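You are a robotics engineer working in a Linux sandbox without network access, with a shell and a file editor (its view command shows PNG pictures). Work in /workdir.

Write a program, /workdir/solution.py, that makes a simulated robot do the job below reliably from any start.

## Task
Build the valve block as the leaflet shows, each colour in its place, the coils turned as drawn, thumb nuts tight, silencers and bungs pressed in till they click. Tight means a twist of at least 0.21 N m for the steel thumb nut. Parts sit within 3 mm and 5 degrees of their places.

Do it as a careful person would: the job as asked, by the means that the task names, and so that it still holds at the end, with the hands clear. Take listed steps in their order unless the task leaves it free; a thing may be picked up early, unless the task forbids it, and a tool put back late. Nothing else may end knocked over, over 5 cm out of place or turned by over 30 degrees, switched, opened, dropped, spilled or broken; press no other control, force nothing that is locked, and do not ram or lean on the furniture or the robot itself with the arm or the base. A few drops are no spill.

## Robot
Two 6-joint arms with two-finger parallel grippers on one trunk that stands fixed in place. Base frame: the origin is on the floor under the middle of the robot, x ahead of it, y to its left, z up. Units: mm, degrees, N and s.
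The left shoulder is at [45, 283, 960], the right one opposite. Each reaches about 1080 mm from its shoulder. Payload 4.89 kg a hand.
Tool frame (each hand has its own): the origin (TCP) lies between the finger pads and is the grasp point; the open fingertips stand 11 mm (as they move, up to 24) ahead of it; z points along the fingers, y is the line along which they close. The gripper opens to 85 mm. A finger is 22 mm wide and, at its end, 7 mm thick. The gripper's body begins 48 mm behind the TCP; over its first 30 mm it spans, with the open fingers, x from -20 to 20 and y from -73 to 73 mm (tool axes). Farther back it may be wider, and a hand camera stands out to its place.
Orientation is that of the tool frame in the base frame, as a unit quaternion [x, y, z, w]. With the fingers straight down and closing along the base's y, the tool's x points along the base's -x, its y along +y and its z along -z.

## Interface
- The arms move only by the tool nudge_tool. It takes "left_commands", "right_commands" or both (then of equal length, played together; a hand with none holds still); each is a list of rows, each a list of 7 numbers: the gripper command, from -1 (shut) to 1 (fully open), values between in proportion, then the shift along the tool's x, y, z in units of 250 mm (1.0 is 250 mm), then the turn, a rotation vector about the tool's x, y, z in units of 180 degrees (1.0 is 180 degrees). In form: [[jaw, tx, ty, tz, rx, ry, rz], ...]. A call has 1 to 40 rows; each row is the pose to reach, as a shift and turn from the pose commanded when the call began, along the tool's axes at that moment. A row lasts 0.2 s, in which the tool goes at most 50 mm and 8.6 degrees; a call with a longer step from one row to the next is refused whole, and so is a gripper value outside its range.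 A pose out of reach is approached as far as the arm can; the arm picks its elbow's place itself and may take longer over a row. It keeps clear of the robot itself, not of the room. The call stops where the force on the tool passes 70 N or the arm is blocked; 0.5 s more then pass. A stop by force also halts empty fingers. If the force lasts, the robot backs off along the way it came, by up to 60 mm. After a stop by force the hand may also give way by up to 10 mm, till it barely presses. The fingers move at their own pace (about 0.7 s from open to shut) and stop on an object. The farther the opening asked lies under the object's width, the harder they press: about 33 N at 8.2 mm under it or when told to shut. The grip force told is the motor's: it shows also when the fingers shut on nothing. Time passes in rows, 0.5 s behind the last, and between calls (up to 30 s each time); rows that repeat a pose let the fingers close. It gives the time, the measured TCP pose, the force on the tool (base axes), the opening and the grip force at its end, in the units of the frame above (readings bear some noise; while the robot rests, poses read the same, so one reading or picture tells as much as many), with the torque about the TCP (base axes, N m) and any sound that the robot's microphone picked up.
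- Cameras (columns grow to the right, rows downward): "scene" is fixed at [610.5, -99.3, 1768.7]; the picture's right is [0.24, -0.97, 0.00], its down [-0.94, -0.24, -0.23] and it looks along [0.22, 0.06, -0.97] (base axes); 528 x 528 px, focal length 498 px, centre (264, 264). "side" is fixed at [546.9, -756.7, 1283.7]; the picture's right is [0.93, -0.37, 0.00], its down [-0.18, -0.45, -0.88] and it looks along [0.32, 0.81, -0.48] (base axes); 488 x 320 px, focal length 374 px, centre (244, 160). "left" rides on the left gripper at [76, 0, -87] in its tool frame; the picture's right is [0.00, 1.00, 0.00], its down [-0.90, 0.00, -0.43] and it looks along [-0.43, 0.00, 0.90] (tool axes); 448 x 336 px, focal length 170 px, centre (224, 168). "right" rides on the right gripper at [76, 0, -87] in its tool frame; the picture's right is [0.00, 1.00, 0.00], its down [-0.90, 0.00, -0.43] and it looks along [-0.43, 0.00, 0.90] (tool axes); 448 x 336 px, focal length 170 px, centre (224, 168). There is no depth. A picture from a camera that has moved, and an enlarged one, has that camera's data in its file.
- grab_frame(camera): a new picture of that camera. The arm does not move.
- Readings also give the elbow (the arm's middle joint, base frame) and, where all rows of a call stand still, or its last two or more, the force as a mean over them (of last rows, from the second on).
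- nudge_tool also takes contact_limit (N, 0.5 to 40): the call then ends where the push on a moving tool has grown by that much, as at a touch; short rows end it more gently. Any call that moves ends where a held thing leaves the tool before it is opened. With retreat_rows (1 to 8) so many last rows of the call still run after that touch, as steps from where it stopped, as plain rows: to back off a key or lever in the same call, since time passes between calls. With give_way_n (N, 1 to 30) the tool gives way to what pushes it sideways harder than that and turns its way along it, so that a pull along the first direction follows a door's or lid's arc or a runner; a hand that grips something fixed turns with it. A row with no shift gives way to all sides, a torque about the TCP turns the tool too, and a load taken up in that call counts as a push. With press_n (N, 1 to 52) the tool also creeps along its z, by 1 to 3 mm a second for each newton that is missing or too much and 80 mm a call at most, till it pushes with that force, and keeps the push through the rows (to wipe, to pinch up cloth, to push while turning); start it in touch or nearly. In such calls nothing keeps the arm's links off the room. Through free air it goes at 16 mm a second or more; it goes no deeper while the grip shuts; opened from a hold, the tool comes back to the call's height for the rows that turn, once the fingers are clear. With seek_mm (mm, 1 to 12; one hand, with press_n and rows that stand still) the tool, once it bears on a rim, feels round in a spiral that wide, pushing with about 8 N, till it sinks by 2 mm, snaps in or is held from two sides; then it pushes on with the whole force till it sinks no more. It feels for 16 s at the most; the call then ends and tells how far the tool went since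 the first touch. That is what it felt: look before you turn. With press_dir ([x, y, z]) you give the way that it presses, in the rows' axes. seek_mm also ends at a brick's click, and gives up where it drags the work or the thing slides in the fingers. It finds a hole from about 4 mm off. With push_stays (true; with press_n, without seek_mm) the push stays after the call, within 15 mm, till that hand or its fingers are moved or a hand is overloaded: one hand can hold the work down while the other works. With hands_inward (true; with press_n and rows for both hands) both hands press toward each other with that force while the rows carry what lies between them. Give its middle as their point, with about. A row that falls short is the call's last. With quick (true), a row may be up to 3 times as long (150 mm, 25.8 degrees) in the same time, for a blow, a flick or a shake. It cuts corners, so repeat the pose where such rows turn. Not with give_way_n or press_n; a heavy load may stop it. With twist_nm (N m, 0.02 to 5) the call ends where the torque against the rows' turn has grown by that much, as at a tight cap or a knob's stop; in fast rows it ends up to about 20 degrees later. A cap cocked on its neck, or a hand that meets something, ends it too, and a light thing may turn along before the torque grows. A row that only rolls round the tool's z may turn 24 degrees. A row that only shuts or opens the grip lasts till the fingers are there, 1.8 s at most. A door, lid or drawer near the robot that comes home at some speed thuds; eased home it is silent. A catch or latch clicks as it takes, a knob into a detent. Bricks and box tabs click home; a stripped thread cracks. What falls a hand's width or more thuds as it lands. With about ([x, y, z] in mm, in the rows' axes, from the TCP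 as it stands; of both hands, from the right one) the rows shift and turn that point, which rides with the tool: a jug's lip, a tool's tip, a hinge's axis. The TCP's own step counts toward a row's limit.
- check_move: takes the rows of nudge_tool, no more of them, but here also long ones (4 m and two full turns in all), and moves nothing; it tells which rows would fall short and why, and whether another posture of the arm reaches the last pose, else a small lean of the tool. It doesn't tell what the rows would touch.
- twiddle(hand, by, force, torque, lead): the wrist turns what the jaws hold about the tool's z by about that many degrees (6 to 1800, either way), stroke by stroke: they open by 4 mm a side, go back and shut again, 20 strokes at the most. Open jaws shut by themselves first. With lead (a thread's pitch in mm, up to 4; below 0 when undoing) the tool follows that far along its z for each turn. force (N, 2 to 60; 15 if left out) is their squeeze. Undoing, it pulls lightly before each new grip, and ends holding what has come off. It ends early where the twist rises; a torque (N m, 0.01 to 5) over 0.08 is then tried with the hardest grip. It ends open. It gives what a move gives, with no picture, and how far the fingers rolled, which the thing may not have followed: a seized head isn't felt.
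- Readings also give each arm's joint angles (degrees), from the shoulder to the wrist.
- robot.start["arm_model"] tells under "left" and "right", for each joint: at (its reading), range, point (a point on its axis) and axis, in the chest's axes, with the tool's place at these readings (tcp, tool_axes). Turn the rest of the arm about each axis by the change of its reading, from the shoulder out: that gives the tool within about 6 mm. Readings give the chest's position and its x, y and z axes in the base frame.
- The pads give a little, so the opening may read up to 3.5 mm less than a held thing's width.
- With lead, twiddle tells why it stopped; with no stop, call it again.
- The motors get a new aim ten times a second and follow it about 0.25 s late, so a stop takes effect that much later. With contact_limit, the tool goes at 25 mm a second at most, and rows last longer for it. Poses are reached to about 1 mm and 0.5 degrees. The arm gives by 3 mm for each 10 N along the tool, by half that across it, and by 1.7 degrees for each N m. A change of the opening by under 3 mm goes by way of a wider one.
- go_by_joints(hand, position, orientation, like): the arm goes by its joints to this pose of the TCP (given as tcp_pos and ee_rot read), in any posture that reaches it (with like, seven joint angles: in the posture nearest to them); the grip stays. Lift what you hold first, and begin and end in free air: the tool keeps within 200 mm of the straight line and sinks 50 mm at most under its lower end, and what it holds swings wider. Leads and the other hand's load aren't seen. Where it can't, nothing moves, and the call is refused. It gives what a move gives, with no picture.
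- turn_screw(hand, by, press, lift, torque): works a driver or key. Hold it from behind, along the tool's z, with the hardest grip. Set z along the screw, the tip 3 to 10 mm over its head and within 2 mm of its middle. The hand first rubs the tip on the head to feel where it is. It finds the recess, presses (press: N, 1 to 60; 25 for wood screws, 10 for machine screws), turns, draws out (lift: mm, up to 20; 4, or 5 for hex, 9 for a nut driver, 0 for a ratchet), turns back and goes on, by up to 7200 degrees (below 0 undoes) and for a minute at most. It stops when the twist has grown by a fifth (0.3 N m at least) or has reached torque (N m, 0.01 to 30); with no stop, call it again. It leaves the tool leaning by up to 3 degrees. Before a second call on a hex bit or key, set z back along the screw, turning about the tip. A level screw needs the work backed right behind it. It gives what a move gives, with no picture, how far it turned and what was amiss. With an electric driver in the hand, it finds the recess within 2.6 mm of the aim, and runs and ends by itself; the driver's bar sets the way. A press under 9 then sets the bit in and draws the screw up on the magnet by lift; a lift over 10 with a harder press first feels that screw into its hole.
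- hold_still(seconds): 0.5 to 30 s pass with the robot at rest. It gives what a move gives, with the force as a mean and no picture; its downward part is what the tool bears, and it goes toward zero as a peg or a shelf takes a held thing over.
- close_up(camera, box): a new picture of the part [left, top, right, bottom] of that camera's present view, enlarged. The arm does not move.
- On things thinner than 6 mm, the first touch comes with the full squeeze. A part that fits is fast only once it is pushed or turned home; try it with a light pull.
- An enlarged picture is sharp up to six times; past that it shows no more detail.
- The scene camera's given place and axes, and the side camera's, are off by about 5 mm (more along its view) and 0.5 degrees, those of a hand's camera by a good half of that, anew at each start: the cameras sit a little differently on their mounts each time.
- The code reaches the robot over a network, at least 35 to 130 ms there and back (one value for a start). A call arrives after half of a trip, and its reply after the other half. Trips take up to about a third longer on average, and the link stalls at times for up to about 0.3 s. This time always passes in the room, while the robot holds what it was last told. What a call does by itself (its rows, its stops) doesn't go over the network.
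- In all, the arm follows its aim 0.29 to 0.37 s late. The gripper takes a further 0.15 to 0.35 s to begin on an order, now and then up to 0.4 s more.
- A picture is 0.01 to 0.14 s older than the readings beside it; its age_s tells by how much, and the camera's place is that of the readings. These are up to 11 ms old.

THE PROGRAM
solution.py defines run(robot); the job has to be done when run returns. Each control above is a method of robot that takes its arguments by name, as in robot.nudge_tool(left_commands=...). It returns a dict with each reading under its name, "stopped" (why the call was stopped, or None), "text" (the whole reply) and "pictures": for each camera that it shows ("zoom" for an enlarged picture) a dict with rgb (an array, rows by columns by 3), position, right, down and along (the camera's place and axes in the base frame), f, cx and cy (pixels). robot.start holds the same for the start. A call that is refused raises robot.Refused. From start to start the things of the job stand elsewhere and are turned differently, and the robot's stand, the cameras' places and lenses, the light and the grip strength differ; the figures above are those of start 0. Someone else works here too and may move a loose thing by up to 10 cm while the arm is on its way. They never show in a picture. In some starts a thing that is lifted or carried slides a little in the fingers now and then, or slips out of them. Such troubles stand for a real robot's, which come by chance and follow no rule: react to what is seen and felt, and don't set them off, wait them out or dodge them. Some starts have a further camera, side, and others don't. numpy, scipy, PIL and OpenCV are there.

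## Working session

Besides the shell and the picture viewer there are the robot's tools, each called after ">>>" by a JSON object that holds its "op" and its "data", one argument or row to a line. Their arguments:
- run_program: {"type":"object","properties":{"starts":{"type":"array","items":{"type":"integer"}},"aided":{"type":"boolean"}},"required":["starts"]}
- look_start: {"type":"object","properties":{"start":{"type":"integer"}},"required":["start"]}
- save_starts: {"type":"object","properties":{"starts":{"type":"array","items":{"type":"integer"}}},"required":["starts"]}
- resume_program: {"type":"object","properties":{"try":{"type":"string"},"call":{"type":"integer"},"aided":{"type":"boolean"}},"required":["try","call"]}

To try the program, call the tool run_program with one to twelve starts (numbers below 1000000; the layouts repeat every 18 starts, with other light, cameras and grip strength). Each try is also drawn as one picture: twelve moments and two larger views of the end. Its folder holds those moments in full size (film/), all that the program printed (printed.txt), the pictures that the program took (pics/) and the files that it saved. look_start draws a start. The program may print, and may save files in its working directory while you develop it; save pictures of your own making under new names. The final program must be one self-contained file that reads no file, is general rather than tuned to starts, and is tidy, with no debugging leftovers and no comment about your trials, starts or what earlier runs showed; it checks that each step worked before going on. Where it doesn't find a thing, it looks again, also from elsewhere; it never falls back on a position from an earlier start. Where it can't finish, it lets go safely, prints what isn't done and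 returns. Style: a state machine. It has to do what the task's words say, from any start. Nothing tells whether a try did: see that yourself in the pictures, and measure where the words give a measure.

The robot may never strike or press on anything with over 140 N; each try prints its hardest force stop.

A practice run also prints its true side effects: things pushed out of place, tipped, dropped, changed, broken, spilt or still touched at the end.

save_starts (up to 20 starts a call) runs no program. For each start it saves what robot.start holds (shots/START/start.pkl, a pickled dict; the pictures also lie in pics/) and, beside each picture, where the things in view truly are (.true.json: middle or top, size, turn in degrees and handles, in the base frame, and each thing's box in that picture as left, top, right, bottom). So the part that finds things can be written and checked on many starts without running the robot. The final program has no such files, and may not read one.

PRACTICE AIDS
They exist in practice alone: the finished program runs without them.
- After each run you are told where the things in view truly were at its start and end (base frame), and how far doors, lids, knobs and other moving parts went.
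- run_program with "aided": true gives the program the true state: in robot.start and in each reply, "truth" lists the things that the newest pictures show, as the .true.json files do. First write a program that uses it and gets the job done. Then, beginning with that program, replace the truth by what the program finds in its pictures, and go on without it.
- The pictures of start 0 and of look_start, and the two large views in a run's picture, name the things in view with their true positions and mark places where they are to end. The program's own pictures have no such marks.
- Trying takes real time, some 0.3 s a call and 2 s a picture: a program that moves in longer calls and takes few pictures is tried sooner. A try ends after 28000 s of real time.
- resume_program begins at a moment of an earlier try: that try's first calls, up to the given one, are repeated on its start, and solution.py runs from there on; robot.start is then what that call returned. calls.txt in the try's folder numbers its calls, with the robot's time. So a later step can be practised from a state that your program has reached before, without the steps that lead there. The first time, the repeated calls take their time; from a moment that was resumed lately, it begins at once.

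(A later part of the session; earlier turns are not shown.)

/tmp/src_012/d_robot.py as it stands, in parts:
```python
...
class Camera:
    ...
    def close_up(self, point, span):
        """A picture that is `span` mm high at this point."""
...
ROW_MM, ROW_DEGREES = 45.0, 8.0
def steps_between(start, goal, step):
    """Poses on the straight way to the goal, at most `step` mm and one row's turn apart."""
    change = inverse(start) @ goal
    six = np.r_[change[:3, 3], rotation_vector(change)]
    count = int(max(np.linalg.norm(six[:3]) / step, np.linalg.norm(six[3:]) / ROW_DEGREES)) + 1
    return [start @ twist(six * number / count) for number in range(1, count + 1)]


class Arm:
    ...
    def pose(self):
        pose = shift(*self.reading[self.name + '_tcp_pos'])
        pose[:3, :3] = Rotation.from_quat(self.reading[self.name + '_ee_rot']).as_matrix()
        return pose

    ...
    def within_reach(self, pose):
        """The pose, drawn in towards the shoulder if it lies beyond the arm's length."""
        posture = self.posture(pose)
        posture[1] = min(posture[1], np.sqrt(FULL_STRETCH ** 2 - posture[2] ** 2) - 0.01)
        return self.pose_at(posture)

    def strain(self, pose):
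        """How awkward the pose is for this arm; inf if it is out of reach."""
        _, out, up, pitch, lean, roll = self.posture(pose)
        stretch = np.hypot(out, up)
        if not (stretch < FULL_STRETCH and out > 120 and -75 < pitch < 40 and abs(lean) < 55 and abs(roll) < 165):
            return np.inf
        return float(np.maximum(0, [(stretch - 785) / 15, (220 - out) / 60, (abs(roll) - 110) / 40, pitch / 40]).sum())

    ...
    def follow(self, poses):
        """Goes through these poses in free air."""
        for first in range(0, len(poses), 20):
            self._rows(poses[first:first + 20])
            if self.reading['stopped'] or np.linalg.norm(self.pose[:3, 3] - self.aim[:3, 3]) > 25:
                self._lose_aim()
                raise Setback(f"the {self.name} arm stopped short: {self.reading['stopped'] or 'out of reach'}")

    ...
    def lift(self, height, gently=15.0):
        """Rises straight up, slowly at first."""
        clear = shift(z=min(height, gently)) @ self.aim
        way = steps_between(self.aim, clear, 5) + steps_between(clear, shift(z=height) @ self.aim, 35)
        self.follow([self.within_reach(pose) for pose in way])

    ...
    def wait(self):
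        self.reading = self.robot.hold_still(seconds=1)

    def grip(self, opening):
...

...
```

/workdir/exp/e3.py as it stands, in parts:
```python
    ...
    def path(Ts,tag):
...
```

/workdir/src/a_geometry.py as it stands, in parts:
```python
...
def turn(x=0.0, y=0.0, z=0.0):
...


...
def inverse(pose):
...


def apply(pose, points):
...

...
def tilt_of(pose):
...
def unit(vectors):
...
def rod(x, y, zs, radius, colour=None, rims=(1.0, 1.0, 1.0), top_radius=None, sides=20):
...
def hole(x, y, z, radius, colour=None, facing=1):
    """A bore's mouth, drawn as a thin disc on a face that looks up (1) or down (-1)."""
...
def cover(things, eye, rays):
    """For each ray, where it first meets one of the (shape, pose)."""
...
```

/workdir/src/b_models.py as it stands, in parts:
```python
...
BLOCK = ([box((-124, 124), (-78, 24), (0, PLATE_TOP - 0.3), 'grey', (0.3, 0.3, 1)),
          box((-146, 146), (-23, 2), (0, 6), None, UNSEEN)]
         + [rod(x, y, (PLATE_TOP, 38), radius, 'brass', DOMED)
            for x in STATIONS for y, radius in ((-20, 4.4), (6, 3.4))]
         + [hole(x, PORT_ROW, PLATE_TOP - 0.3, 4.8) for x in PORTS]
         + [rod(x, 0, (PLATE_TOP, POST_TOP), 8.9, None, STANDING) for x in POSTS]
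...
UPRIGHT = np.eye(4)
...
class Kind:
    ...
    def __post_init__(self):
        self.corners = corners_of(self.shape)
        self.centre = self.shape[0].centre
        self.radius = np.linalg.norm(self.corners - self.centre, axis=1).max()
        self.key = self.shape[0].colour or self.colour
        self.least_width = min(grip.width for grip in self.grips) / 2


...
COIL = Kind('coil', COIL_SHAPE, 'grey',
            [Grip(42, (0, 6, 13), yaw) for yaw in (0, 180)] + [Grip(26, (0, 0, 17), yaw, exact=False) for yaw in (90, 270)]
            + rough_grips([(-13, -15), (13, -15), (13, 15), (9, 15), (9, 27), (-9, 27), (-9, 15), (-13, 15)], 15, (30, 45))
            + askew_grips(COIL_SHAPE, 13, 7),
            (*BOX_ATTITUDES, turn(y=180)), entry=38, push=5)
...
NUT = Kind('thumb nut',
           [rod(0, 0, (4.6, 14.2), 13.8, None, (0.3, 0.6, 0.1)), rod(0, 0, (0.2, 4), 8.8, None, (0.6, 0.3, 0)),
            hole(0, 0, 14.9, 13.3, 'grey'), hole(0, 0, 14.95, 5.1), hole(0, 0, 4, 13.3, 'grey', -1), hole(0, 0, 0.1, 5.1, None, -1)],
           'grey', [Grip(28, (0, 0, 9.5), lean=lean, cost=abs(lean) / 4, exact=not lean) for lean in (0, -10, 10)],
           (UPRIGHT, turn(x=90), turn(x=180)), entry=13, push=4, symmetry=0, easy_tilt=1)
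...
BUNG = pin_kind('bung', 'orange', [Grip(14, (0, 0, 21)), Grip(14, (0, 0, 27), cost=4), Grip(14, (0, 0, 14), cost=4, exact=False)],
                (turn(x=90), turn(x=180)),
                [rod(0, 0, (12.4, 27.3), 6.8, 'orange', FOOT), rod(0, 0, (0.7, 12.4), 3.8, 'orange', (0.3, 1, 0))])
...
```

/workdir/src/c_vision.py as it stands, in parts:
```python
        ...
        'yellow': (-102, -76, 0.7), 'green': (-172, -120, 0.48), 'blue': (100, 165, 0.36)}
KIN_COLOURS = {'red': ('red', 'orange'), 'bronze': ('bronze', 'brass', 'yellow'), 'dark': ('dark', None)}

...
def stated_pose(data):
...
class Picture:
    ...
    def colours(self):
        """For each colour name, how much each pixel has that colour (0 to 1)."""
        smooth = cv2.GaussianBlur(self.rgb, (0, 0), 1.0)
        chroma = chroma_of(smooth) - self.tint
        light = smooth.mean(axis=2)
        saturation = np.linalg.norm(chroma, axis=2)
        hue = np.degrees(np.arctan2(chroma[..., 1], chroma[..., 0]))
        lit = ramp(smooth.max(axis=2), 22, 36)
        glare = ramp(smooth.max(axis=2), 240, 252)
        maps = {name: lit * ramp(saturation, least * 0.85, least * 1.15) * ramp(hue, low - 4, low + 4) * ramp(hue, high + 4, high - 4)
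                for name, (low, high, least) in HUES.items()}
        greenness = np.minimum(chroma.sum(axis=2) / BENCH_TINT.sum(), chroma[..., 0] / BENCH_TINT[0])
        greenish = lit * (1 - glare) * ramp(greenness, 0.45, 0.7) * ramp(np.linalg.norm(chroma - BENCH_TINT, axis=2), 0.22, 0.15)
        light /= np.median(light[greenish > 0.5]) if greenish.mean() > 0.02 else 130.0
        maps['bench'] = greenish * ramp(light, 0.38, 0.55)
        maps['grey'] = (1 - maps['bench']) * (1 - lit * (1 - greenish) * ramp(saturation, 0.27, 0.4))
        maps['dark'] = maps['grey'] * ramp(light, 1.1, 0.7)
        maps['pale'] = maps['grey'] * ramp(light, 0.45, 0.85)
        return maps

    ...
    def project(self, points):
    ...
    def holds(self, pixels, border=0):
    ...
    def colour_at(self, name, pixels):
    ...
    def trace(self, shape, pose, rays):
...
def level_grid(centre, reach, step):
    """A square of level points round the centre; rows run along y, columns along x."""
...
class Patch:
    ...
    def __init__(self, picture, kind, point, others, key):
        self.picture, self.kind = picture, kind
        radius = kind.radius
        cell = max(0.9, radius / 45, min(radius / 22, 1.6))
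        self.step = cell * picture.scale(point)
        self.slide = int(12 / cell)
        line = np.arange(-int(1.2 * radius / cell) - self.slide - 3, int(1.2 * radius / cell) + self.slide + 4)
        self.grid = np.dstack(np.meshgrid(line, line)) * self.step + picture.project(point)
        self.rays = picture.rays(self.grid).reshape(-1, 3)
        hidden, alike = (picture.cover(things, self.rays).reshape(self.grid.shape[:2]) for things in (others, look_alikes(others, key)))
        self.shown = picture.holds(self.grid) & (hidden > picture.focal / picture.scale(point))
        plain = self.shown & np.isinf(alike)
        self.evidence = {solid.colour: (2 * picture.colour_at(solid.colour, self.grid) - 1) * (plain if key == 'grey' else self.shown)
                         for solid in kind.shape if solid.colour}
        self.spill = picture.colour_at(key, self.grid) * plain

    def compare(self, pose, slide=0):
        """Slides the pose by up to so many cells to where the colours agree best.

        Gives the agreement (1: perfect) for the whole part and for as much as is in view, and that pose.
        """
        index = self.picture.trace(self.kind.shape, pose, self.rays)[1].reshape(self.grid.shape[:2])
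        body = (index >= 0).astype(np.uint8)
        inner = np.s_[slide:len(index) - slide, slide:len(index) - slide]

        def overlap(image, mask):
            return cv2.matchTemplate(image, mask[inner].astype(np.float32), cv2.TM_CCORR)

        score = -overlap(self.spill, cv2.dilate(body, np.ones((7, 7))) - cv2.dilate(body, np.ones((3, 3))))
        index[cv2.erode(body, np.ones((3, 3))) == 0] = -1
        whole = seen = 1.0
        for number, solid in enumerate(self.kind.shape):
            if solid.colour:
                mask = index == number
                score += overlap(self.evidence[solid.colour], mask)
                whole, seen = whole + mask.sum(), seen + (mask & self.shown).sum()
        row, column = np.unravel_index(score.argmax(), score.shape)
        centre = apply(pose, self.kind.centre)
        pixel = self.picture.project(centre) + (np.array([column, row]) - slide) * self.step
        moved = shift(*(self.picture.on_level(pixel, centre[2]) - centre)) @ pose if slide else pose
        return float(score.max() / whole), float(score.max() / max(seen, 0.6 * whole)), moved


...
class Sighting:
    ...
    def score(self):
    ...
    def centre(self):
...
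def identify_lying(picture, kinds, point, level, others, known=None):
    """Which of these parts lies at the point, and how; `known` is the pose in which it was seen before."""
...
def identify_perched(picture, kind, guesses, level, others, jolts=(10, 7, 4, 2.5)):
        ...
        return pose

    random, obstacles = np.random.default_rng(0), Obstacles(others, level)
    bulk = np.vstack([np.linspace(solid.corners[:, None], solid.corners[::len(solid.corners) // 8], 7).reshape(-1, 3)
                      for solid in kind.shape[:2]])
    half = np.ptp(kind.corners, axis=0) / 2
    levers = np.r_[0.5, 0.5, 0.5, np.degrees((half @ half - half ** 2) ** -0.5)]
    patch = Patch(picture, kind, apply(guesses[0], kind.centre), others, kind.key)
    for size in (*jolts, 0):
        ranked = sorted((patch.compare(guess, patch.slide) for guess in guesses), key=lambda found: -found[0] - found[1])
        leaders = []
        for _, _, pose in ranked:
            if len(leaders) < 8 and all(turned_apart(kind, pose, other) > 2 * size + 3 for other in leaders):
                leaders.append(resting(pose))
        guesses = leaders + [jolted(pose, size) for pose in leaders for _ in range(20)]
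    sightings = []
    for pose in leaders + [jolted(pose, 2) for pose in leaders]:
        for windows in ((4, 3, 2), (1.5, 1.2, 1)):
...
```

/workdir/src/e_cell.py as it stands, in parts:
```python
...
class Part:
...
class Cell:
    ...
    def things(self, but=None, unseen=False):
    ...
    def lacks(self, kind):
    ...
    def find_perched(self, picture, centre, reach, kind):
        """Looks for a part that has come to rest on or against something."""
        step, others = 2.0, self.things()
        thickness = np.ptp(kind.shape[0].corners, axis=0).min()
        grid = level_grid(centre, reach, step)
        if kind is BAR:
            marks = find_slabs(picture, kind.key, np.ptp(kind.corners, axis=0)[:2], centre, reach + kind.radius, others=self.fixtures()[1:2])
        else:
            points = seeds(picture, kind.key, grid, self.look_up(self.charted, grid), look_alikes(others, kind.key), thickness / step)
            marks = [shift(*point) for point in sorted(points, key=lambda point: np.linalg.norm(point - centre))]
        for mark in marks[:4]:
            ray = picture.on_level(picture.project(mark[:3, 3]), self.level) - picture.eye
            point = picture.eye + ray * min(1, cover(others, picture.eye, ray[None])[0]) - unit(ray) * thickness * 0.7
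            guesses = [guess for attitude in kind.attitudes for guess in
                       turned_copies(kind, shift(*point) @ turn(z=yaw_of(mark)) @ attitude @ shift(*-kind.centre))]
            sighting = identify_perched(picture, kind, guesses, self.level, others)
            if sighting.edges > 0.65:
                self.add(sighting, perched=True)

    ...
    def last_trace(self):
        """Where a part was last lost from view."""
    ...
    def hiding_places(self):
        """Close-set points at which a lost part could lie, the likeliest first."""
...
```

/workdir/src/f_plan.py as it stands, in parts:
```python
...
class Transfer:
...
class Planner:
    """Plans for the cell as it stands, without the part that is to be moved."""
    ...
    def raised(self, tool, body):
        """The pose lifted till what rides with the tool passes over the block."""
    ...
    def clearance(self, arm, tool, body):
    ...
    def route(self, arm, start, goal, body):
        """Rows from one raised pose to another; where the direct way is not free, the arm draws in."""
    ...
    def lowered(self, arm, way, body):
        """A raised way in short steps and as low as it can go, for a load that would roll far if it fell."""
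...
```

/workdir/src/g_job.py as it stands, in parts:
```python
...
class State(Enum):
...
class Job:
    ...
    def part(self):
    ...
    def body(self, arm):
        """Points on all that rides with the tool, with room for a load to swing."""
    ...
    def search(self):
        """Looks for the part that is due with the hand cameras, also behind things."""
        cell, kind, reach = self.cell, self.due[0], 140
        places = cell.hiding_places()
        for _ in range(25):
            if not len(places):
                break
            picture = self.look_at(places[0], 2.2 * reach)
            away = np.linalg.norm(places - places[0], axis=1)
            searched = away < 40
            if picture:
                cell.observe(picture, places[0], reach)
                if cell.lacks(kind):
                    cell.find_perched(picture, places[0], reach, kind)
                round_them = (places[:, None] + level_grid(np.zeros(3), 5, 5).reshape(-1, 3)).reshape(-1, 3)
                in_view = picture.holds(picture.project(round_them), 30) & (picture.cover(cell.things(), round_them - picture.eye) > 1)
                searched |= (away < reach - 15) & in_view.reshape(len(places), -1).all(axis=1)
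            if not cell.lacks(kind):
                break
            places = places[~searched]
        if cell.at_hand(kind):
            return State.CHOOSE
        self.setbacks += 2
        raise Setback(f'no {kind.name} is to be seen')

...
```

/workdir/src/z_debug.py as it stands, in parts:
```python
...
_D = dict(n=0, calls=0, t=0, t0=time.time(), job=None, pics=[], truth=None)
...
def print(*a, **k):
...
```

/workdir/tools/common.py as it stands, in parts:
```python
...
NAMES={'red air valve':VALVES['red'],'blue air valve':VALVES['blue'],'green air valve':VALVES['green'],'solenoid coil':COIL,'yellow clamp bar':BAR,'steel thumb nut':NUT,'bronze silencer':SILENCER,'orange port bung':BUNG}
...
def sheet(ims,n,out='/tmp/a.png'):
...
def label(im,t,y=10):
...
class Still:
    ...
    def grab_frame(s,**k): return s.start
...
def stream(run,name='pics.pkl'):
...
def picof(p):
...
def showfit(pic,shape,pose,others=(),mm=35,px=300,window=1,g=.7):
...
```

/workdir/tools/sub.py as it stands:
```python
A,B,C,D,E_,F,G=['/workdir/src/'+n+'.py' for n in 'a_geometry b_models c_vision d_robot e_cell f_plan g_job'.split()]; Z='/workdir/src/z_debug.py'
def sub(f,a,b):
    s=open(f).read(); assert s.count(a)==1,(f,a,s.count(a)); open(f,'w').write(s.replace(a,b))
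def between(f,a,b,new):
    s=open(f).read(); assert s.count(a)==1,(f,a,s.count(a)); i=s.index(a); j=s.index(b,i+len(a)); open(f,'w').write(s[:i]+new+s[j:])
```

```bash
cd /workdir; awk '/== PUT_DOWN #44/,0' runs/013_start55/log.txt | grep -E "==|see|truth|>>>" | head -40 | cut -c1-150; cat > /tmp/t.py <<'E'
exec(open('/workdir/tools/common.py').read())
out=[]
for p in stream('013_start55'):
    if p['n']>440 and p['truth']:
        ts=[t for t in p['truth'] if 'nut' in t['name'] and 60<t['tilt']<120]
        if ts: out.append((p['n'],p['cam'],ts[0]['centre'].round()))
print(out[:12])
out=[]
for p in stream('013_start62'):
    if p['n']>60 and p['truth']:
        ts=[t for t in p['truth'] if 'bung' in t['name'] and t['centre'][2]>770 and t['centre'][2]<790]
        if ts: out.append((p['n'],p['cam'][0])); tt=ts[0]
print(out[:40],tt)
E
python /tmp/t.py
```

```text
== PUT_DOWN #443 t910 real 1260
== CHOOSE #447 t918 real 1272
== APPROACH #447 t918 real 1273 thumb nut right w28 tilt 0/0 cost 6.3 [ 829.7 -369.3  740. ] [685.  -11.1 740. ] [-0.   0.  26.3]
      truth [829.0, -366.0, 747.0] 179.0 0 [740.0, 755.0]
      see thumb nut [ 828.9 -367.1  740. ] 0.0 tilt 0  0.89 0.80 True
      see thumb nut [ 828.9 -367.1  740. ] 0.0 tilt 0  0.89 0.80 True
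      see thumb nut [ 838.2 -367.1  754.1] -88.0 tilt 90  0.59 0.50 False
      see thumb nut [ 830.6 -367.2  755.1] 0.0 tilt 180  0.80 0.55 False
== GRASP #452 t928 real 1282 thumb nut right w28 tilt 0/0 cost 4.8 [ 828.9 -367.1  740. ] [685.  -11.1 740. ] [-0.   0.  26.3]
      truth [829.0, -367.0, 748.0] 179.0 1 [740.0, 755.0]
== CARRY #456 t937 real 1290
      truth [685.0, -11.0, 876.0] -76.0 1 [868.0, 884.0]
== PUT_DOWN #460 t944 real 1303
== CHOOSE #464 t952 real 1312
== APPROACH #464 t952 real 1312 thumb nut left w28 tilt 0/0 cost 1.8 [686.1 -11.  739.6] [839.7  54.9 834.1] [-0.   0.  27.3]
      truth [686.0, -11.0, 747.0] -76.0 0 [740.0, 755.0]
      see thumb nut [686.7 -12.1 739.6] 105.0 tilt 0  0.90 0.84 True
      see thumb nut [686.6 -11.9 740. ] 0.0 tilt 0  0.90 0.85 True
      see thumb nut [686.2 -21.3 754.1] -177.4 tilt 90  0.73 0.31 False
      see thumb nut [687.1 -13.5 755.1] 0.0 tilt 180  0.79 0.62 True
== GRASP #471 t968 real 1327 thumb nut left w28 tilt 0/0 cost 0.0 [686.7 -12.1 739.6] [839.7  54.9 834.1] [-0.   0.  27.3]
      truth [686.0, -11.0, 748.0] -76.0 1 [740.0, 755.0]
== CARRY #475 t976 real 1337
>>> DROP nut (array([ 355., -126., -726.]), 90) from [ -51. -123.]
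== RECOVER #482 t987 real 1353
== SURVEY #484 t991 real 1357
      see coil [713.5 -86.9 740. ] 129.2 tilt 0  0.50 0.77 False
      see coil [713.5 -86.9 740. ] 129.2 tilt 0  0.50 0.77 False
      see coil [721.7 -98.  752.9] 128.3 tilt 90  0.49 0.68 False
      see coil [706.6 -76.5 752.9] 127.7 tilt 90  0.47 0.77 False
      see coil [713.3 -86.6 766. ] -50.4 tilt 180  0.50 0.77 False
      see red valve [683.2  76.2 740.1] -159.6 tilt 0  0.97 0.80 True
      see red valve [683.1  76.3 740.1] -160.1 tilt 0  0.97 0.81 True
      see red valve [698.6  81.5 754.1] -161.7 tilt 90  0.74 0.59 True
      see red valve [668.1  70.1 754.1] -157.8 tilt 90  0.67 0.56 True
      see red valve [689.4 101.2 772.1] -66.7 tilt 90  0.54 0.37 False
      see red valve [678.1  86.5 758.1] -160.5 tilt 90  0.52 0.57 False
      see thumb nut [ 661.7 -159.2  754.1] 21.3 tilt 90  0.57 0.43 False
      see coil [713.5 -86.9 740. ] 129.2 tilt 0  0.50 0.76 False
      see thumb nut [715.8 -86.2 740. ] 0.0 tilt 0  0.73 0.56 FalseTraceback (most recent call last):
  File "/tmp/t.py", line 6, in <module>
    if ts: out.append((p['n'],p['cam'],ts[0]['centre'].round()))
                                       ^^^^^^^^^^^^^^^^^^^^^
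AttributeError: 'list' object has no attribute 'round'. Did you mean: 'count'?
```

```bash
cd /workdir; cat >> tools/common.py <<'E'
_restore0=_restore
def _restore(b,r):
    j=_restore0(b,r)
    if j.cell is not None and getattr(j.cell,'charted',None) is None: j.cell.charted=j.cell.surface
    return j
E
cat > /tmp/t.py <<'E'
exec(open('/workdir/tools/common.py').read())
ims=[];keep=[]
for p in stream('013_start55'):
    if p['n']>440 and p['truth']:
        ts=[t for t in p['truth'] if 'nut' in t['name'] and 60<t['tilt']<120 and t['centre'][2]>700]
        if ts:
            j,pic=picof(p); c=np.array(ts[0]['centre'])
            if not pic.holds(pic.project(c),25): continue
            oth=[(s,q) for s,q in j.cell.things() if np.linalg.norm(q[:3,3]-c)>25]
            s=identify_lying(pic,[NUT],c,j.cell.level,oth)
            im=showfit(pic,NUT.shape,s.pose,oth,mm=26,px=200)
            ims.append(label(im,'%d %s t%.0f %.2f %.2f'%(p['n'],p['cam'],tilt_of(s.pose),s.colours,s.edges))); keep.append((p,c))
            if len(ims)>=12: break
sheet(ims,6); pickle.dump(keep,open('/workdir/tools/nutrim.pkl','wb'))
E
python /tmp/t.py; sed -n '/^class EdgeMatch/,/^def solve/p' src/c_vision.py; sed -n '/^class Solid/,/^def corners_of/p' src/a_geometry.py
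```

```text
class EdgeMatch:
    """Pairs points on a shape's visible edges with the picture's edges within `window` mm."""

    def __init__(self, picture, shape, pose, window, others=()):
        self.picture = picture
        eye = apply(inverse(pose), picture.eye)
        scale = picture.scale(apply(pose, shape[0].centre))
        outlines = [solid.outline(eye, max(1.5, 4 / scale)) for solid in shape]
        points, tangents, weights = (np.concatenate(column) for column in zip(*outlines))
        world = apply(pose, points)
        pixels = picture.project(world)
        shown = (picture.holds(pixels, 3) & (cast(shape, eye, points - eye)[0] > 0.997)
                 & (picture.cover(others, world - picture.eye) > 0.995))
        points, tangents, weights, pixels = points[shown], tangents[shown], weights[shown], pixels[shown]
        self.expected = float(weights.sum())
        self.reach = int(max(2, round(window * scale)))
        self.tolerance = max(1.0, 0.5 * min(window, 1.2) * scale)
        self.points, self.weights, self.targets = points, weights, pixels
        self.normals = unit(picture.project(apply(pose, points + 0.1 * tangents)) - pixels)[:, ::-1] * (-1, 1)
        if len(points):
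            self._search()

    def _search(self):
        steps = np.arange(-self.reach - 2, self.reach + 3)
        lines = (self.targets[:, None] + self.normals[:, None] * steps[:, None]).astype(np.float32)
        profile = cv2.remap(self.picture.tones, lines[..., 0], lines[..., 1], cv2.INTER_LINEAR,
                            borderMode=cv2.BORDER_REPLICATE)
        contrast = np.linalg.norm(profile[:, 2:] - profile[:, :-2], axis=2)
        before, here, after = contrast[:, :-2], contrast[:, 1:-1], contrast[:, 2:]
        peaks = (here > before) & (here >= after) & (here > 2.8 * self.picture.grain)
        merit = np.where(peaks, np.sqrt(here) * np.exp(-(steps[2:-2] / self.reach) ** 2), 0)
        best = np.arange(len(merit)), merit.argmax(axis=1)
        bend = np.minimum(before[best] - 2 * here[best] + after[best], -1e-6)
        offset = steps[2:-2][best[1]] + np.clip(0.5 * (before[best] - after[best]) / bend, -1, 1)
        self.targets = self.targets + self.normals * offset[:, None]
        self.found = self.weights * peaks[best]
        self.weights = self.found * np.minimum(1, here[best] / 25)

    def errors(self, in_camera):
        return np.sum((self.picture.pixels(apply(in_camera, self.points)) - self.targets) * self.normals, axis=1)

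    def share(self, pose):
        """The part of the shape's visible edges that the picture confirms."""
        if self.expected < 8:
            return 0.0
        close = np.abs(self.errors(inverse(self.picture.pose) @ pose)) < self.tolerance
        return float(self.found[close].sum() / self.expected)


def solve(matches, in_camera, values, spread, rounds=3):
class Solid:
    """The convex hull of two matching, counter-clockwise polygons.

    `rims` weighs the lower rim, the sides and the upper rim as edges to look for.
    """

    def __init__(self, lower, upper, colour=None, rims=(1.0, 1.0, 1.0)):
        lower, upper = np.asarray(lower, float), np.asarray(upper, float)
        count = len(lower)
        this = np.arange(count)
        after, before = np.roll(this, -1), np.roll(this, 1)
        self.colour = colour
        self.corners = np.vstack([lower, upper])
        self.centre = self.corners.mean(0)
        self.radius = np.linalg.norm(self.corners - self.centre, axis=1).max()
        cap = unit(np.cross(lower[1] - lower[0], lower[2] - lower[1]))
        self.normals = np.vstack([unit(np.cross(lower[after] - lower, upper - lower)), -cap, cap])
        self.offsets = np.sum(self.normals * np.vstack([lower, lower[0], upper[0]]), axis=1)
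        self.edge_from = np.vstack([lower, lower, upper])
        self.edge_to = np.vstack([lower[after], upper, upper[after]])
        self.edge_faces = np.column_stack([
            np.tile(this, 3), np.concatenate([np.full(count, count), before, np.full(count, count + 1)])])
        self.edge_sharp = np.sum(np.prod(self.normals[self.edge_faces], axis=1), axis=1) < 0.8
        self.edge_weight = np.repeat(rims, count)

    def distance(self, points):
        """A lower bound of each point's distance; negative inside."""
        return (points @ self.normals.T - self.offsets).max(axis=-1)

    def hit(self, eye, rays):
        """The multiple of each ray at which it enters the solid; inf if it misses."""
        slope = rays @ self.normals.T
        slope[np.abs(slope) < 1e-9] = 1e-9
        reach = (self.offsets - self.normals @ eye) / slope
        enter = np.where(slope < 0, reach, 0.0).max(axis=1)
        leave = np.where(slope > 0, reach, np.inf).min(axis=1)
        return np.where(enter < leave, enter, np.inf)

    def outline(self, eye, spacing):
        """Points, tangents and weights of the edges that face the eye."""
        facing = (self.normals @ eye > self.offsets)[self.edge_faces].sum(axis=1)
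        shown = np.flatnonzero(((facing == 1) | (facing == 2) & self.edge_sharp) & (self.edge_weight > 0))
        spans = self.edge_to[shown] - self.edge_from[shown]
        counts = np.maximum(1, np.linalg.norm(spans, axis=1) // spacing).astype(int)
        edge = np.repeat(np.arange(len(shown)), counts)
        share = (np.arange(len(edge)) - (np.cumsum(counts) - counts)[edge] + 0.5) / counts[edge]
        points = self.edge_from[shown][edge] + spans[edge] * share[:, None]
        return points, unit(spans)[edge], self.edge_weight[shown][edge]


def box(xs, ys, zs, colour=None, rims=(1.0, 1.0, 1.0)):
    ring = [(xs[0], ys[0]), (xs[1], ys[0]), (xs[1], ys[1]), (xs[0], ys[1])]
    return Solid(*([(x, y, z) for x, y in ring] for z in zs), colour, rims)


def rod(x, y, zs, radius, colour=None, rims=(1.0, 1.0, 1.0), top_radius=None, sides=20):
    angles = np.arange(sides) * 2 * np.pi / sides
    ring = np.column_stack([np.cos(angles), np.sin(angles), np.zeros(sides)]) / np.cos(np.pi / sides)
    return Solid(ring * radius + (x, y, zs[0]), ring * (top_radius or radius) + (x, y, zs[1]), colour, rims)


def hole(x, y, z, radius, colour=None, facing=1):
    """A bore's mouth, drawn as a thin disc on a face that looks up (1) or down (-1)."""
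    return rod(x, y, sorted((z, z + 0.02 * facing)), radius, colour, (facing < 0, 0, facing > 0))


def cast(shape, eye, rays):
    """For each ray: where it first meets the shape, and which solid that is (-1: none)."""
    depth, index = np.full(len(rays), np.inf), np.full(len(rays), -1)
    heading = unit(rays)
    for number, solid in enumerate(shape):
        toward = solid.centre - eye
        near = np.flatnonzero(toward @ toward - (heading @ toward) ** 2 < solid.radius ** 2)
        if len(near):
            reach = solid.hit(eye, rays[near])
            first = reach < depth[near]
            depth[near[first]], index[near[first]] = reach[first], number
    return depth, index


def cover(things, eye, rays):
    """For each ray, where it first meets one of the (shape, pose)."""
    depth = np.full(len(rays), np.inf)
    for shape, pose in things:
        depth = np.minimum(depth, cast(shape, apply(inverse(pose), eye), rays @ pose[:3, :3])[0])
    return depth


def corners_of(shape):
```

View /tmp/a.png

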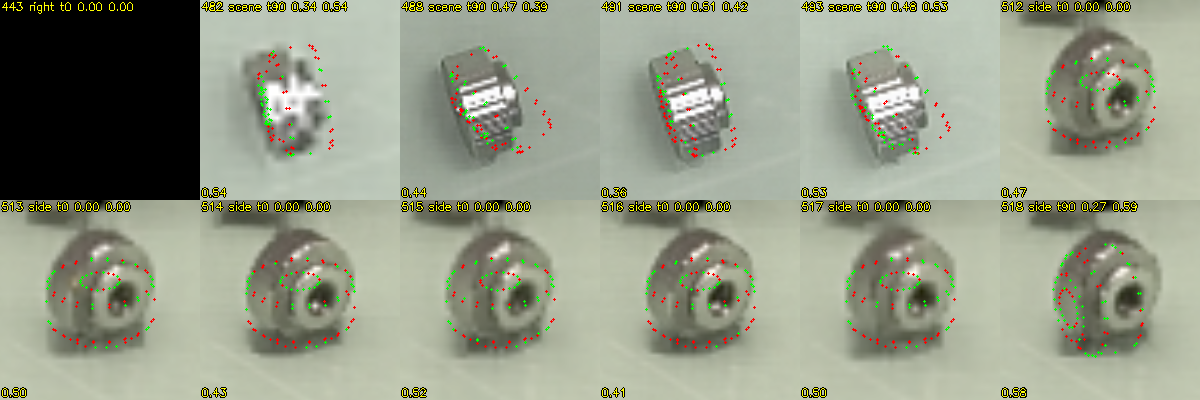

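```bash
cd /workdir; sed -n '/^def look_alikes/,/^class Patch/p' src/c_vision.py; sed -n '/^def refine/,/^def block_guesses/p' src/c_vision.py | head -50; cat tools/t3.py | head -40; python - <<'E'
import pickle
d=pickle.load(open('/workdir/tools/nutdown.pkl','rb')); print(len(d),type(d[0]), [type(x) for x in d[0]] if not isinstance(d[0],dict) else d[0].keys())
E
```

```text
def look_alikes(things, colour):
    """Those solids of the things that could be taken for this colour."""
    kin = KIN_COLOURS.get(colour, (colour,))
    return [([solid for solid in shape if colour == 'grey' or shape is LEAFLET or solid.colour in kin], pose) for shape, pose in things]


class Patch:
def refine(picture, shape, pose, spread, windows, others=(), pivot=None):
    """Fits the pose; `spread` is the doubt in shift and turn of the `pivot` (if None, the base's axes at its centre).

    Gives the pose and the share of the edges that match.
    """
    if pivot is None:
        pivot = shift(*apply(pose, shape[0].centre))
    ahead, behind = inverse(picture.pose) @ pivot, inverse(pivot) @ pose
    values = np.zeros(6)
    for window in windows:
        match = EdgeMatch(picture, shape, pose, window, others)
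        if match.expected < 8:
            return pose, 0.0
        values = solve([match], lambda _, trial: ahead @ twist(trial) @ behind, values, spread)
        pose = pivot @ twist(values) @ behind
    return pose, match.share(pose)


ON_LEVEL = (5, 5, 0, 0, 0, 10)


def level_spread(kind, pose):
    return ON_LEVEL if kind.symmetry or abs(pose[2, 2]) < 0.9 else ON_LEVEL[:5] + (0,)


# ----------------------------------------------------------------------------
# Finding things
# ----------------------------------------------------------------------------


def find_slabs(picture, colour, size, centre, reach, yaws=range(0, 180, 3), others=(), count=1):
    """Poses of the level rectangles of this colour that stand out best from the bench round them."""
    step = 2.5
    grid = level_grid(centre, reach, step)
    pixels = picture.project(grid)
    open_view = picture.holds(pixels) & np.isinf(picture.cover(others, grid.reshape(-1, 3) - picture.eye)).reshape(grid.shape[:2])
    inside = (2 * picture.colour_at(colour, pixels) - 1) * open_view
    outside = (2 * picture.colour_at('bench', pixels) - 1) * open_view if colour == 'grey' else -inside
    half = np.array(size) / 2
    patch = level_grid(np.zeros(3), np.hypot(*half) + 18, step)
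    best, best_yaw = np.full(inside.shape, -np.inf), np.zeros(inside.shape)
    for yaw in yaws:
        beyond = (np.abs(apply(turn(z=-yaw), patch)[..., :2]) - half).max(axis=2)
        slab, ring = beyond <= 0, (beyond > 0) & (beyond < 14)
        score = sum(cv2.filter2D(image, -1, (mask / mask.sum()).astype(np.float32), borderType=cv2.BORDER_CONSTANT)
                    for image, mask in ((inside, slab), (outside, ring)))
        best_yaw[score > best] = yaw
        best = np.maximum(best, score)
    peaks = sorted(zip(*np.nonzero((best == ndimage.maximum_filter(best, 21)) & (best > 0.4))), key=lambda at: -best[at])
    return [shift(*grid[at]) @ turn(z=best_yaw[at]) for at in peaks[:count]]
exec(open('/workdir/tools/common.py').read())
def setup(n):
    r=Still(n); arms=[Arm(r,'left'),Arm(r,'right')]; cam=Camera(r,'scene'); pic=cam.overview()
    cell=Cell(trueblock(n))
    seen=best_fit(pic,BLOCK,[g for gs in block_guesses(pic,cell.block[:3,3],60) for g in gs],(8,8,0,0,0,3),(8,6,4,3,2))[0]
    if seen is not None and apart(seen,cell.block)<25: cam.correction=inverse(pic.pose)@cell.block@inverse(seen)@pic.pose
    pic=cam.overview()
    cell.leaflet=find_leaflet(pic,cell.block); cell.rack=cell.block@shift(-250,113); cell.cradle=cell.block@shift(240,103)
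    T={(t['name'],tuple(t['centre'])):t for f in glob.glob(f'/workdir/shots/{n}/pics/*.true.json') for t in json.load(open(f))['things'] if t['name'] in NAMES}
    cell.loose=[Part(NAMES[t['name']],truepose(t)) for t in T.values()]
    cell.map_bench(pic)
    cell.clutter=[]
    return cell,arms
def tl(t,p): return round(180-tilt_of(p@t.tool))
if __name__=='__main__':
  for n in map(int,sys.argv[1:]):
    cell,arms=setup(n); out=[]; t0=time.time()
    for kind,seat in BUILD_ORDER:
        seat=cell.block@seat
        for k in range(3):
            ts=[Planner(cell,arms,p).next_transfer(seat) for p in cell.loose if p.kind is kind]
            t=min(ts,key=lambda t:t.cost,default=Transfer())
            if not t.arm:
                out.append(kind.name+(' NONE!!' if ts else ' absent')); cell.fitted.append(Part(kind,seat)); break
            out.append('%s:%s%d w%d c%.0f%s'%(kind.name[:3],t.arm.name[0],tl(t,t.source),t.grasp.width,t.cost,'' if t.seats else '->'))
            t.part.pose=t.goal
            if t.seats: cell.loose.remove(t.part); cell.fitted.append(t.part); break
    print(n,(inverse(cell.block)@cell.leaflet)[:2,3].round(),len(cell.clutter),'%.0fs'%(time.time()-t0),' | '.join(out),flush=True)
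17 <class 'dict'> dict_keys(['position', 'right', 'down', 'along', 'f', 'cx', 'cy', 'age_s', 'rgb', 'cam', 'truth', 'n', 'state', 'job'])
```

```bash
cd /workdir; cat > /tmp/mk.py <<'E'
exec(open('/workdir/tools/common.py').read())
rng=np.random.default_rng(0); out=[]
for run in sorted(os.path.basename(r) for r in glob.glob('/workdir/runs/01[23]_*')):
    got={}
    for p in stream(run):
        if not p['truth'] or p['state'] not in('SURVEY','APPROACH','SEARCH') or p['f']<600 and p['cam']=='scene': continue
        for t in p['truth']:
            if t['name'] in ('steel thumb nut','solenoid coil') and abs(t['foot_top_z'][0]-740)<2:
                c=np.array(t['centre']); l=apply(inverse(stated_pose(p)),c); u=l[:2]/l[2]*p['f']+(p['cx'],p['cy'])
                if l[2]>0 and (u>45).all() and (u<np.array(np.shape(p['rgb'])[1::-1])-45).all():
                    got.setdefault((t['name'],round(t['tilt']/90),p['cam'] if p['cam'] in('scene','side') else 'hand'),[]).append((p,t))
    for k,v in got.items():
        n=6 if k[1] else 3 if 'nut' in k[0] else 2
        for i in rng.permutation(len(v))[:n]: out.append((run,k,*v[i]))
pickle.dump(out,open('/workdir/tools/greyset.pkl','wb')); print(len(out))
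E
python /tmp/mk.py
cat > tools/t6.py <<'E'
exec(open('/workdir/tools/common.py').read())
res={};ims=[]
for run,k,p,t in pickle.load(open('/workdir/tools/greyset.pkl','rb')):
    j,pic=picof(p); c=np.array(t['centre']); kind=NAMES[t['name']]
    oth=[(s,q) for s,q in j.cell.things() if np.linalg.norm((q[:3,3]-c)[:2])>22]
    if np.mean(pic.cover(oth,level_grid(c,10,10).reshape(-1,3)-pic.eye)>1)<.75: continue
    s=identify_lying(pic,[COIL,NUT],c,j.cell.level,oth)
    ok=s.kind is kind and np.linalg.norm((s.centre-c)[:2])<12 and (kind is COIL or round(tilt_of(s.pose)/90)==k[1])
    res.setdefault(k,[]).append(('+' if s.sure else '.') if ok else ('X' if s.sure else 'x'))
    if kind is NUT and not(ok and s.sure) or s.sure and not ok:
        ims.append(label(showfit(pic,s.kind.shape,s.pose,oth,mm=26,px=150),'%s %s%.0f/%d %.2f %.2f'%(k[2][:2],s.kind.name[-3:],tilt_of(s.pose),t['tilt'],s.colours,s.edges)))
for k in sorted(res): print(k,''.join(res[k]))
sheet(ims[:48],8)
E
python tools/t6.py > /tmp/o1 &
sleep 3
cat > /tmp/p.py <<'E'
exec(open('/workdir/tools/sub.py').read())
sub(B,"""           [rod(0, 0, (4.6, 14.2), 13.8, None, (0.3, 0.6, 0.1)), rod(0, 0, (0.2, 4), 8.8, None, (0.6, 0.3, 0)),
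            hole(0, 0, 14.9, 13.3, 'grey'), hole(0, 0, 14.95, 5.1), hole(0, 0, 4, 13.3, 'grey', -1), hole(0, 0, 0.1, 5.1, None, -1)],
""","""           [rod(0, 0, (4.6, 14.2), 13.8, 'steel', (0.3, 0.6, 0.1)), rod(0, 0, (0.2, 4), 8.8, 'steel', (0.6, 0.3, 0)),
            hole(0, 0, 14.9, 13.3, 'steel'), hole(0, 0, 14.95, 5.1), hole(0, 0, 4, 13.3, 'steel', -1), hole(0, 0, 0.1, 5.1, None, -1)],
""")
sub(B,"        self.key = self.shape[0].colour or self.colour\n","        self.key = 'dark' if self.shape[0].colour == 'dark' else self.colour\n")
sub(C,"'dark': ('dark', None)}","'dark': ('dark', 'steel', None)}")
sub(C,"        maps['grey'] = (1","        maps['grey'] = maps['steel'] = (1")
sub(C,"""        index = self.picture.trace(self.kind.shape, pose, self.rays)[1].reshape(self.grid.shape[:2])
""","""        depth, index = (values.reshape(self.grid.shape[:2]) for values in self.picture.trace(self.kind.shape, pose, self.rays))
""")
sub(C,"""        whole = seen = 1.0
""","""        if self.kind is NUT:
            index[self.mirrors_bench(np.where(body, depth, 0))] = -1
        whole = seen = 1.0
""")
sub(C,"""    def compare(self, pose, slide=0):
""","""    def mirrors_bench(self, depth):
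        \"\"\"Where a bright surface at these depths shows the bench's colour instead of its own.\"\"\"
        rays = self.rays.reshape(*depth.shape, 3)
        normals = unit(np.cross(*np.gradient(rays * depth[..., None], axis=(0, 1))))
        return unit(rays - 2 * normals * np.sum(rays * normals, axis=2, keepdims=True))[..., 2] < 0

    def compare(self, pose, slide=0):
""")
E
python /tmp/p.py; grep -n "^def unit" -A3 src/a_geometry.py; wait; python tools/t6.py > /tmp/o2; paste /tmp/o1 /tmp/o2
```

```text
159
69:def unit(vectors):
70-    return vectors / np.maximum(np.linalg.norm(vectors, axis=-1, keepdims=True), 1e-12)
71-
72-
('solenoid coil', 0, 'hand') ++++++++++++++++++++	('solenoid coil', 0, 'hand') ++++++++++++++++++++
('solenoid coil', 0, 'scene') ++++++++++++++++++++++++	('solenoid coil', 0, 'scene') ++++++++++++++++++++++++
('solenoid coil', 0, 'side') ++++++	('solenoid coil', 0, 'side') ++++++
('steel thumb nut', 0, 'hand') +++++++.+++++++++++++++++++	('steel thumb nut', 0, 'hand') +.+++++x+++++++++++++++++++
('steel thumb nut', 0, 'scene') ++++++++++++++++++++++++++++++++++++	('steel thumb nut', 0, 'scene') ++++++++++++++++++++++++++++++++++++
('steel thumb nut', 0, 'side') +..xxx	('steel thumb nut', 0, 'side') .xxxxx
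('steel thumb nut', 1, 'hand') ..	('steel thumb nut', 1, 'hand') ++
('steel thumb nut', 1, 'scene') ......	('steel thumb nut', 1, 'scene') ++++++
('steel thumb nut', 1, 'side') xxxxxx	('steel thumb nut', 1, 'side') xxxxxx
('steel thumb nut', 2, 'hand') ++++x++xx	('steel thumb nut', 2, 'hand') ++++.++++
('steel thumb nut', 2, 'scene') XXXXXXXX	('steel thumb nut', 2, 'scene') XXXXXXXX
```

View /tmp/a.png

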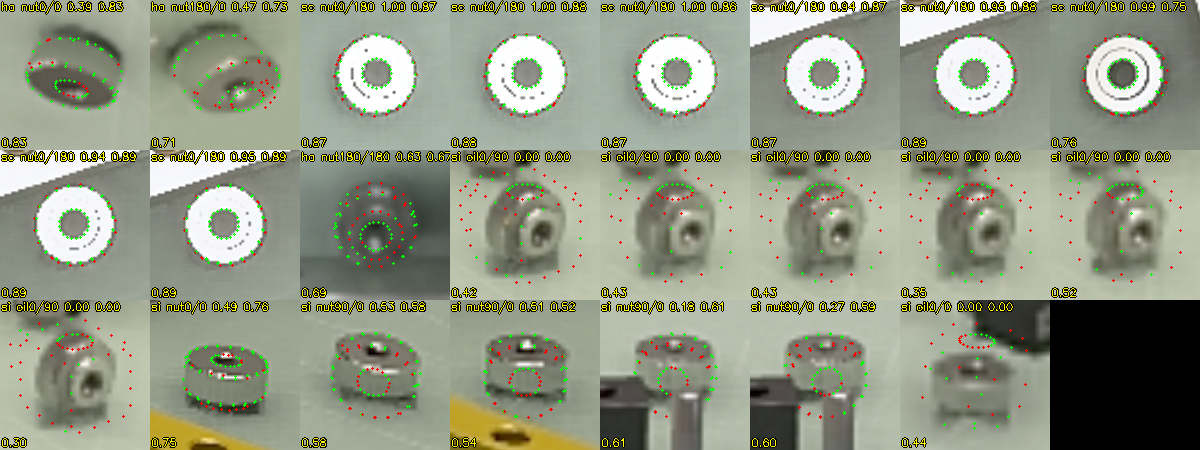

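```bash
cd /workdir; cat > /tmp/t.py <<'E'
exec(open('/workdir/tools/common.py').read())
ims=[]; _ip=identify_perched
def identify_perched(pic,kind,g,l,oth,*a):
    t0=time.process_time(); s=_ip(pic,kind,g,l,oth,*a)
    print('  ',p['n'],p['cam'],s.centre,'tilt %.0f %.2f %.2f'%(tilt_of(s.pose),s.colours,s.edges),'%.1fs'%(time.process_time()-t0))
    ims.append(label(showfit(pic,kind.shape,s.pose,oth,mm=35,px=200),'%d t%.0f %.2f %.2f'%(p['n'],tilt_of(s.pose),s.colours,s.edges))); return s
keep=[]
for p in stream('013_start62'):
    if p['n']>60 and p['truth'] and p['state'] in('SEARCH','SURVEY'):
        ts=[t for t in p['truth'] if 'bung' in t['name'] and 770<t['centre'][2]<790]
        if ts:
            c=np.array(ts[0]['centre']); l=apply(inverse(stated_pose(p)),c); u=l[:2]/l[2]*p['f']+(p['cx'],p['cy'])
            if (u>25).all() and (u<np.array(np.shape(p['rgb'])[1::-1])-25).all() and sum(q['cam']==p['cam'] for q in keep)<(1 if p['cam'][0]=='s' else 3):
                keep.append(p); j,pic=picof(p); j.cell.loose=[q for q in j.cell.loose if q.kind is not BUNG]
                j.cell.find_perched(pic,np.r_[c[:2]+10,748],100,BUNG); tt=ts[0]
print(tt); sheet(ims,6)
E
python /tmp/t.py
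```

```text
   74 scene [833.26 -29.03 788.37] tilt 1 0.90 0.86 2.4s
   94 side [850.69 -55.45 779.36] tilt 68 0.93 0.78 2.3s
   298 right [814.9  -43.53 778.49] tilt 158 -0.00 0.46 2.4s
{'name': 'orange port bung', 'centre': [780.0, -74.0, 772.0], 'size': [14.0, 14.0, 28.0], 'yaw': -91.0, 'tilt': 1, 'foot_top_z': [758.0, 786.0]}
```

View /tmp/a.png

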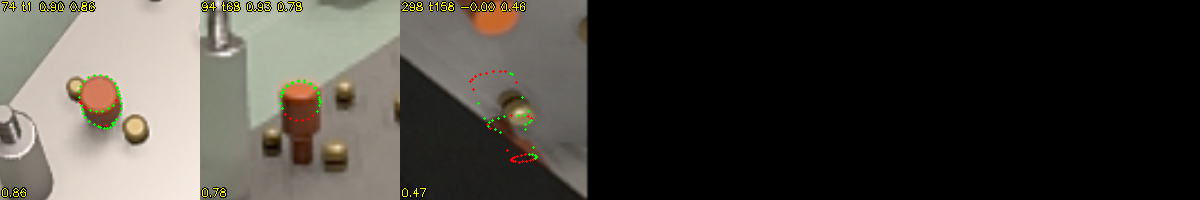

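```bash
cd /workdir; cat > /tmp/p.py <<'E'
exec(open('/workdir/tools/sub.py').read())
sub(C,"""        self.spill = picture.colour_at(key, self.grid) * plain
""","""        self.spill = picture.colour_at(key, self.grid) * plain
        self.least_area = 0

    def claim_colour(self):
        \"\"\"From now on, a pose has to account for all of the key colour that hangs together at the middle.\"\"\"
        labels, half = ndimage.label(self.spill > 0.5)[0], len(self.spill) // 2
        middle = labels[half - self.slide:half + self.slide, half - self.slide:half + self.slide]
        area = np.sum(labels == np.bincount(middle[middle > 0], minlength=1).argmax()) if middle.any() else 0
        self.least_area = 0.7 * area
""")
sub(C,"return float(score.max() / whole), float(score.max() / max(seen, 0.6 * whole)), moved",
 "return float(score.max() / max(whole, self.least_area)), float(score.max() / max(seen, 0.6 * whole, self.least_area)), moved")
sub(C,"""    for size in (*jolts, 0):
""","""    if kind.colour != 'grey':
        patch.claim_colour()
    for size in (*jolts, 0):
""")
sub(E_,"guesses = [guess for attitude in kind.attitudes for guess in","guesses = [guess for attitude in kind.attitudes + (UPRIGHT,) * kind.clicks for guess in")
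sub(G,"""        places = cell.hiding_places()
        for _ in range(25):
            if not len(places):
                break
""","""        places = cell.hiding_places()
        for point in (cell.last_trace(), apply(cell.block, BLOCK[0].centre)):
            if cell.lacks(kind):
                cell.find_perched(self.cameras[0].close_up(point, 2.4 * reach), point, reach, kind)
        for _ in range(25):
            if not (len(places) and cell.lacks(kind)):
                break
""")
sub(G,"""            if not cell.lacks(kind):
                break
            places =""","""            places =""")
E
python /tmp/p.py; python /tmp/t.py
cat > exp/dropper.py <<'E'
_drops = {}
def _drop(job, rng, tilt=0, span=(0.0, 1.0)):
    arm = job.arm; planner, body = Planner(job.cell, job.arms), job.body(arm)
    try:
        way = planner.route(arm, *(arm.within_reach(planner.raised(end, body)) for end in (arm.aim, job.goal @ inverse(job.held))), body)
        if not job.part.kind.symmetry: way = planner.lowered(arm, way, body)
        arm.lift(max(2, way[0][2, 3] - arm.aim[2, 3]))
        way = steps_between(arm.aim, way[1], ROW_MM) + way[2:]
        arm.follow(way[:1 + int(rng.uniform(*span) * len(way))])
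        for _ in range(20 * bool(tilt)):
            t = planner.raised(arm.aim @ turn(rng.uniform(-tilt, tilt) / 2, rng.uniform(-tilt, tilt)), body)
            if arm.strain(t) < 3 and planner.clearance(arm, t, body) > 18:
                arm.follow(steps_between(arm.aim, t, 40)); break
        arm.grip(arm.width + 25); arm.wait(); arm.grip(0)
    except Setback as e: print('real', e)
    nm = job.part.kind.name.split()
    r = job.robot.grab_frame(camera='scene')
    ts = [t for t in r['truth'] if nm[0] in t['name'] and nm[-1] in t['name'] and all(np.linalg.norm(t['centre'][:2] - p.centre[:2]) > 14 for p in job.cell.loose + job.cell.fitted if p.kind is job.part.kind)]
    print('DROP', nm[-1], *['%s t%d' % (apply(inverse(job.cell.block), t['centre']).round(), t['tilt']) for t in ts], 'from', apply(inverse(job.cell.block), arm.pose[:3, 3]).round())
    return State.RECOVER
E
(cat exp/dropper.py; cat <<'E'
def _hook(job, state):
    if job.setbacks >= 3:
        kind, seat = job.due
        if kind.symmetry or job.held is not None: return State.DONE
        print('SKIP', kind.name); job.cell.fitted.append(Part(kind, seat)); job.setbacks = job.approaches = 0
        job.cell.loose = [p for p in job.cell.loose if p.seen]; job.transfer = Transfer()
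        return State.CHOOSE
    if state is State.CARRY and job.transfer.seats:
        n = len(job.cell.fitted); c = _drops[n] = _drops.get(n, 0) + 1
        rng = np.random.default_rng(int(_D['t'] * 10))
        if c == 1 and (n >= 8 or n % 2): return _drop(job, rng, 20 * (n < 8))
E
) > exp/all.py; python tools/build.py dev exp/all.py
```

```text
   74 scene [833.18 -28.94 788.39] tilt 2 0.86 0.87 2.3s
   94 side [850.11 -54.47 779.77] tilt 68 0.93 0.82 2.2s
   298 right [814.9  -43.53 778.49] tilt 158 -0.00 0.46 2.3s
{'name': 'orange port bung', 'centre': [780.0, -74.0, 772.0], 'size': [14.0, 14.0, 28.0], 'yaw': -91.0, 'tilt': 1, 'foot_top_z': [758.0, 786.0]}
2361 lines
```

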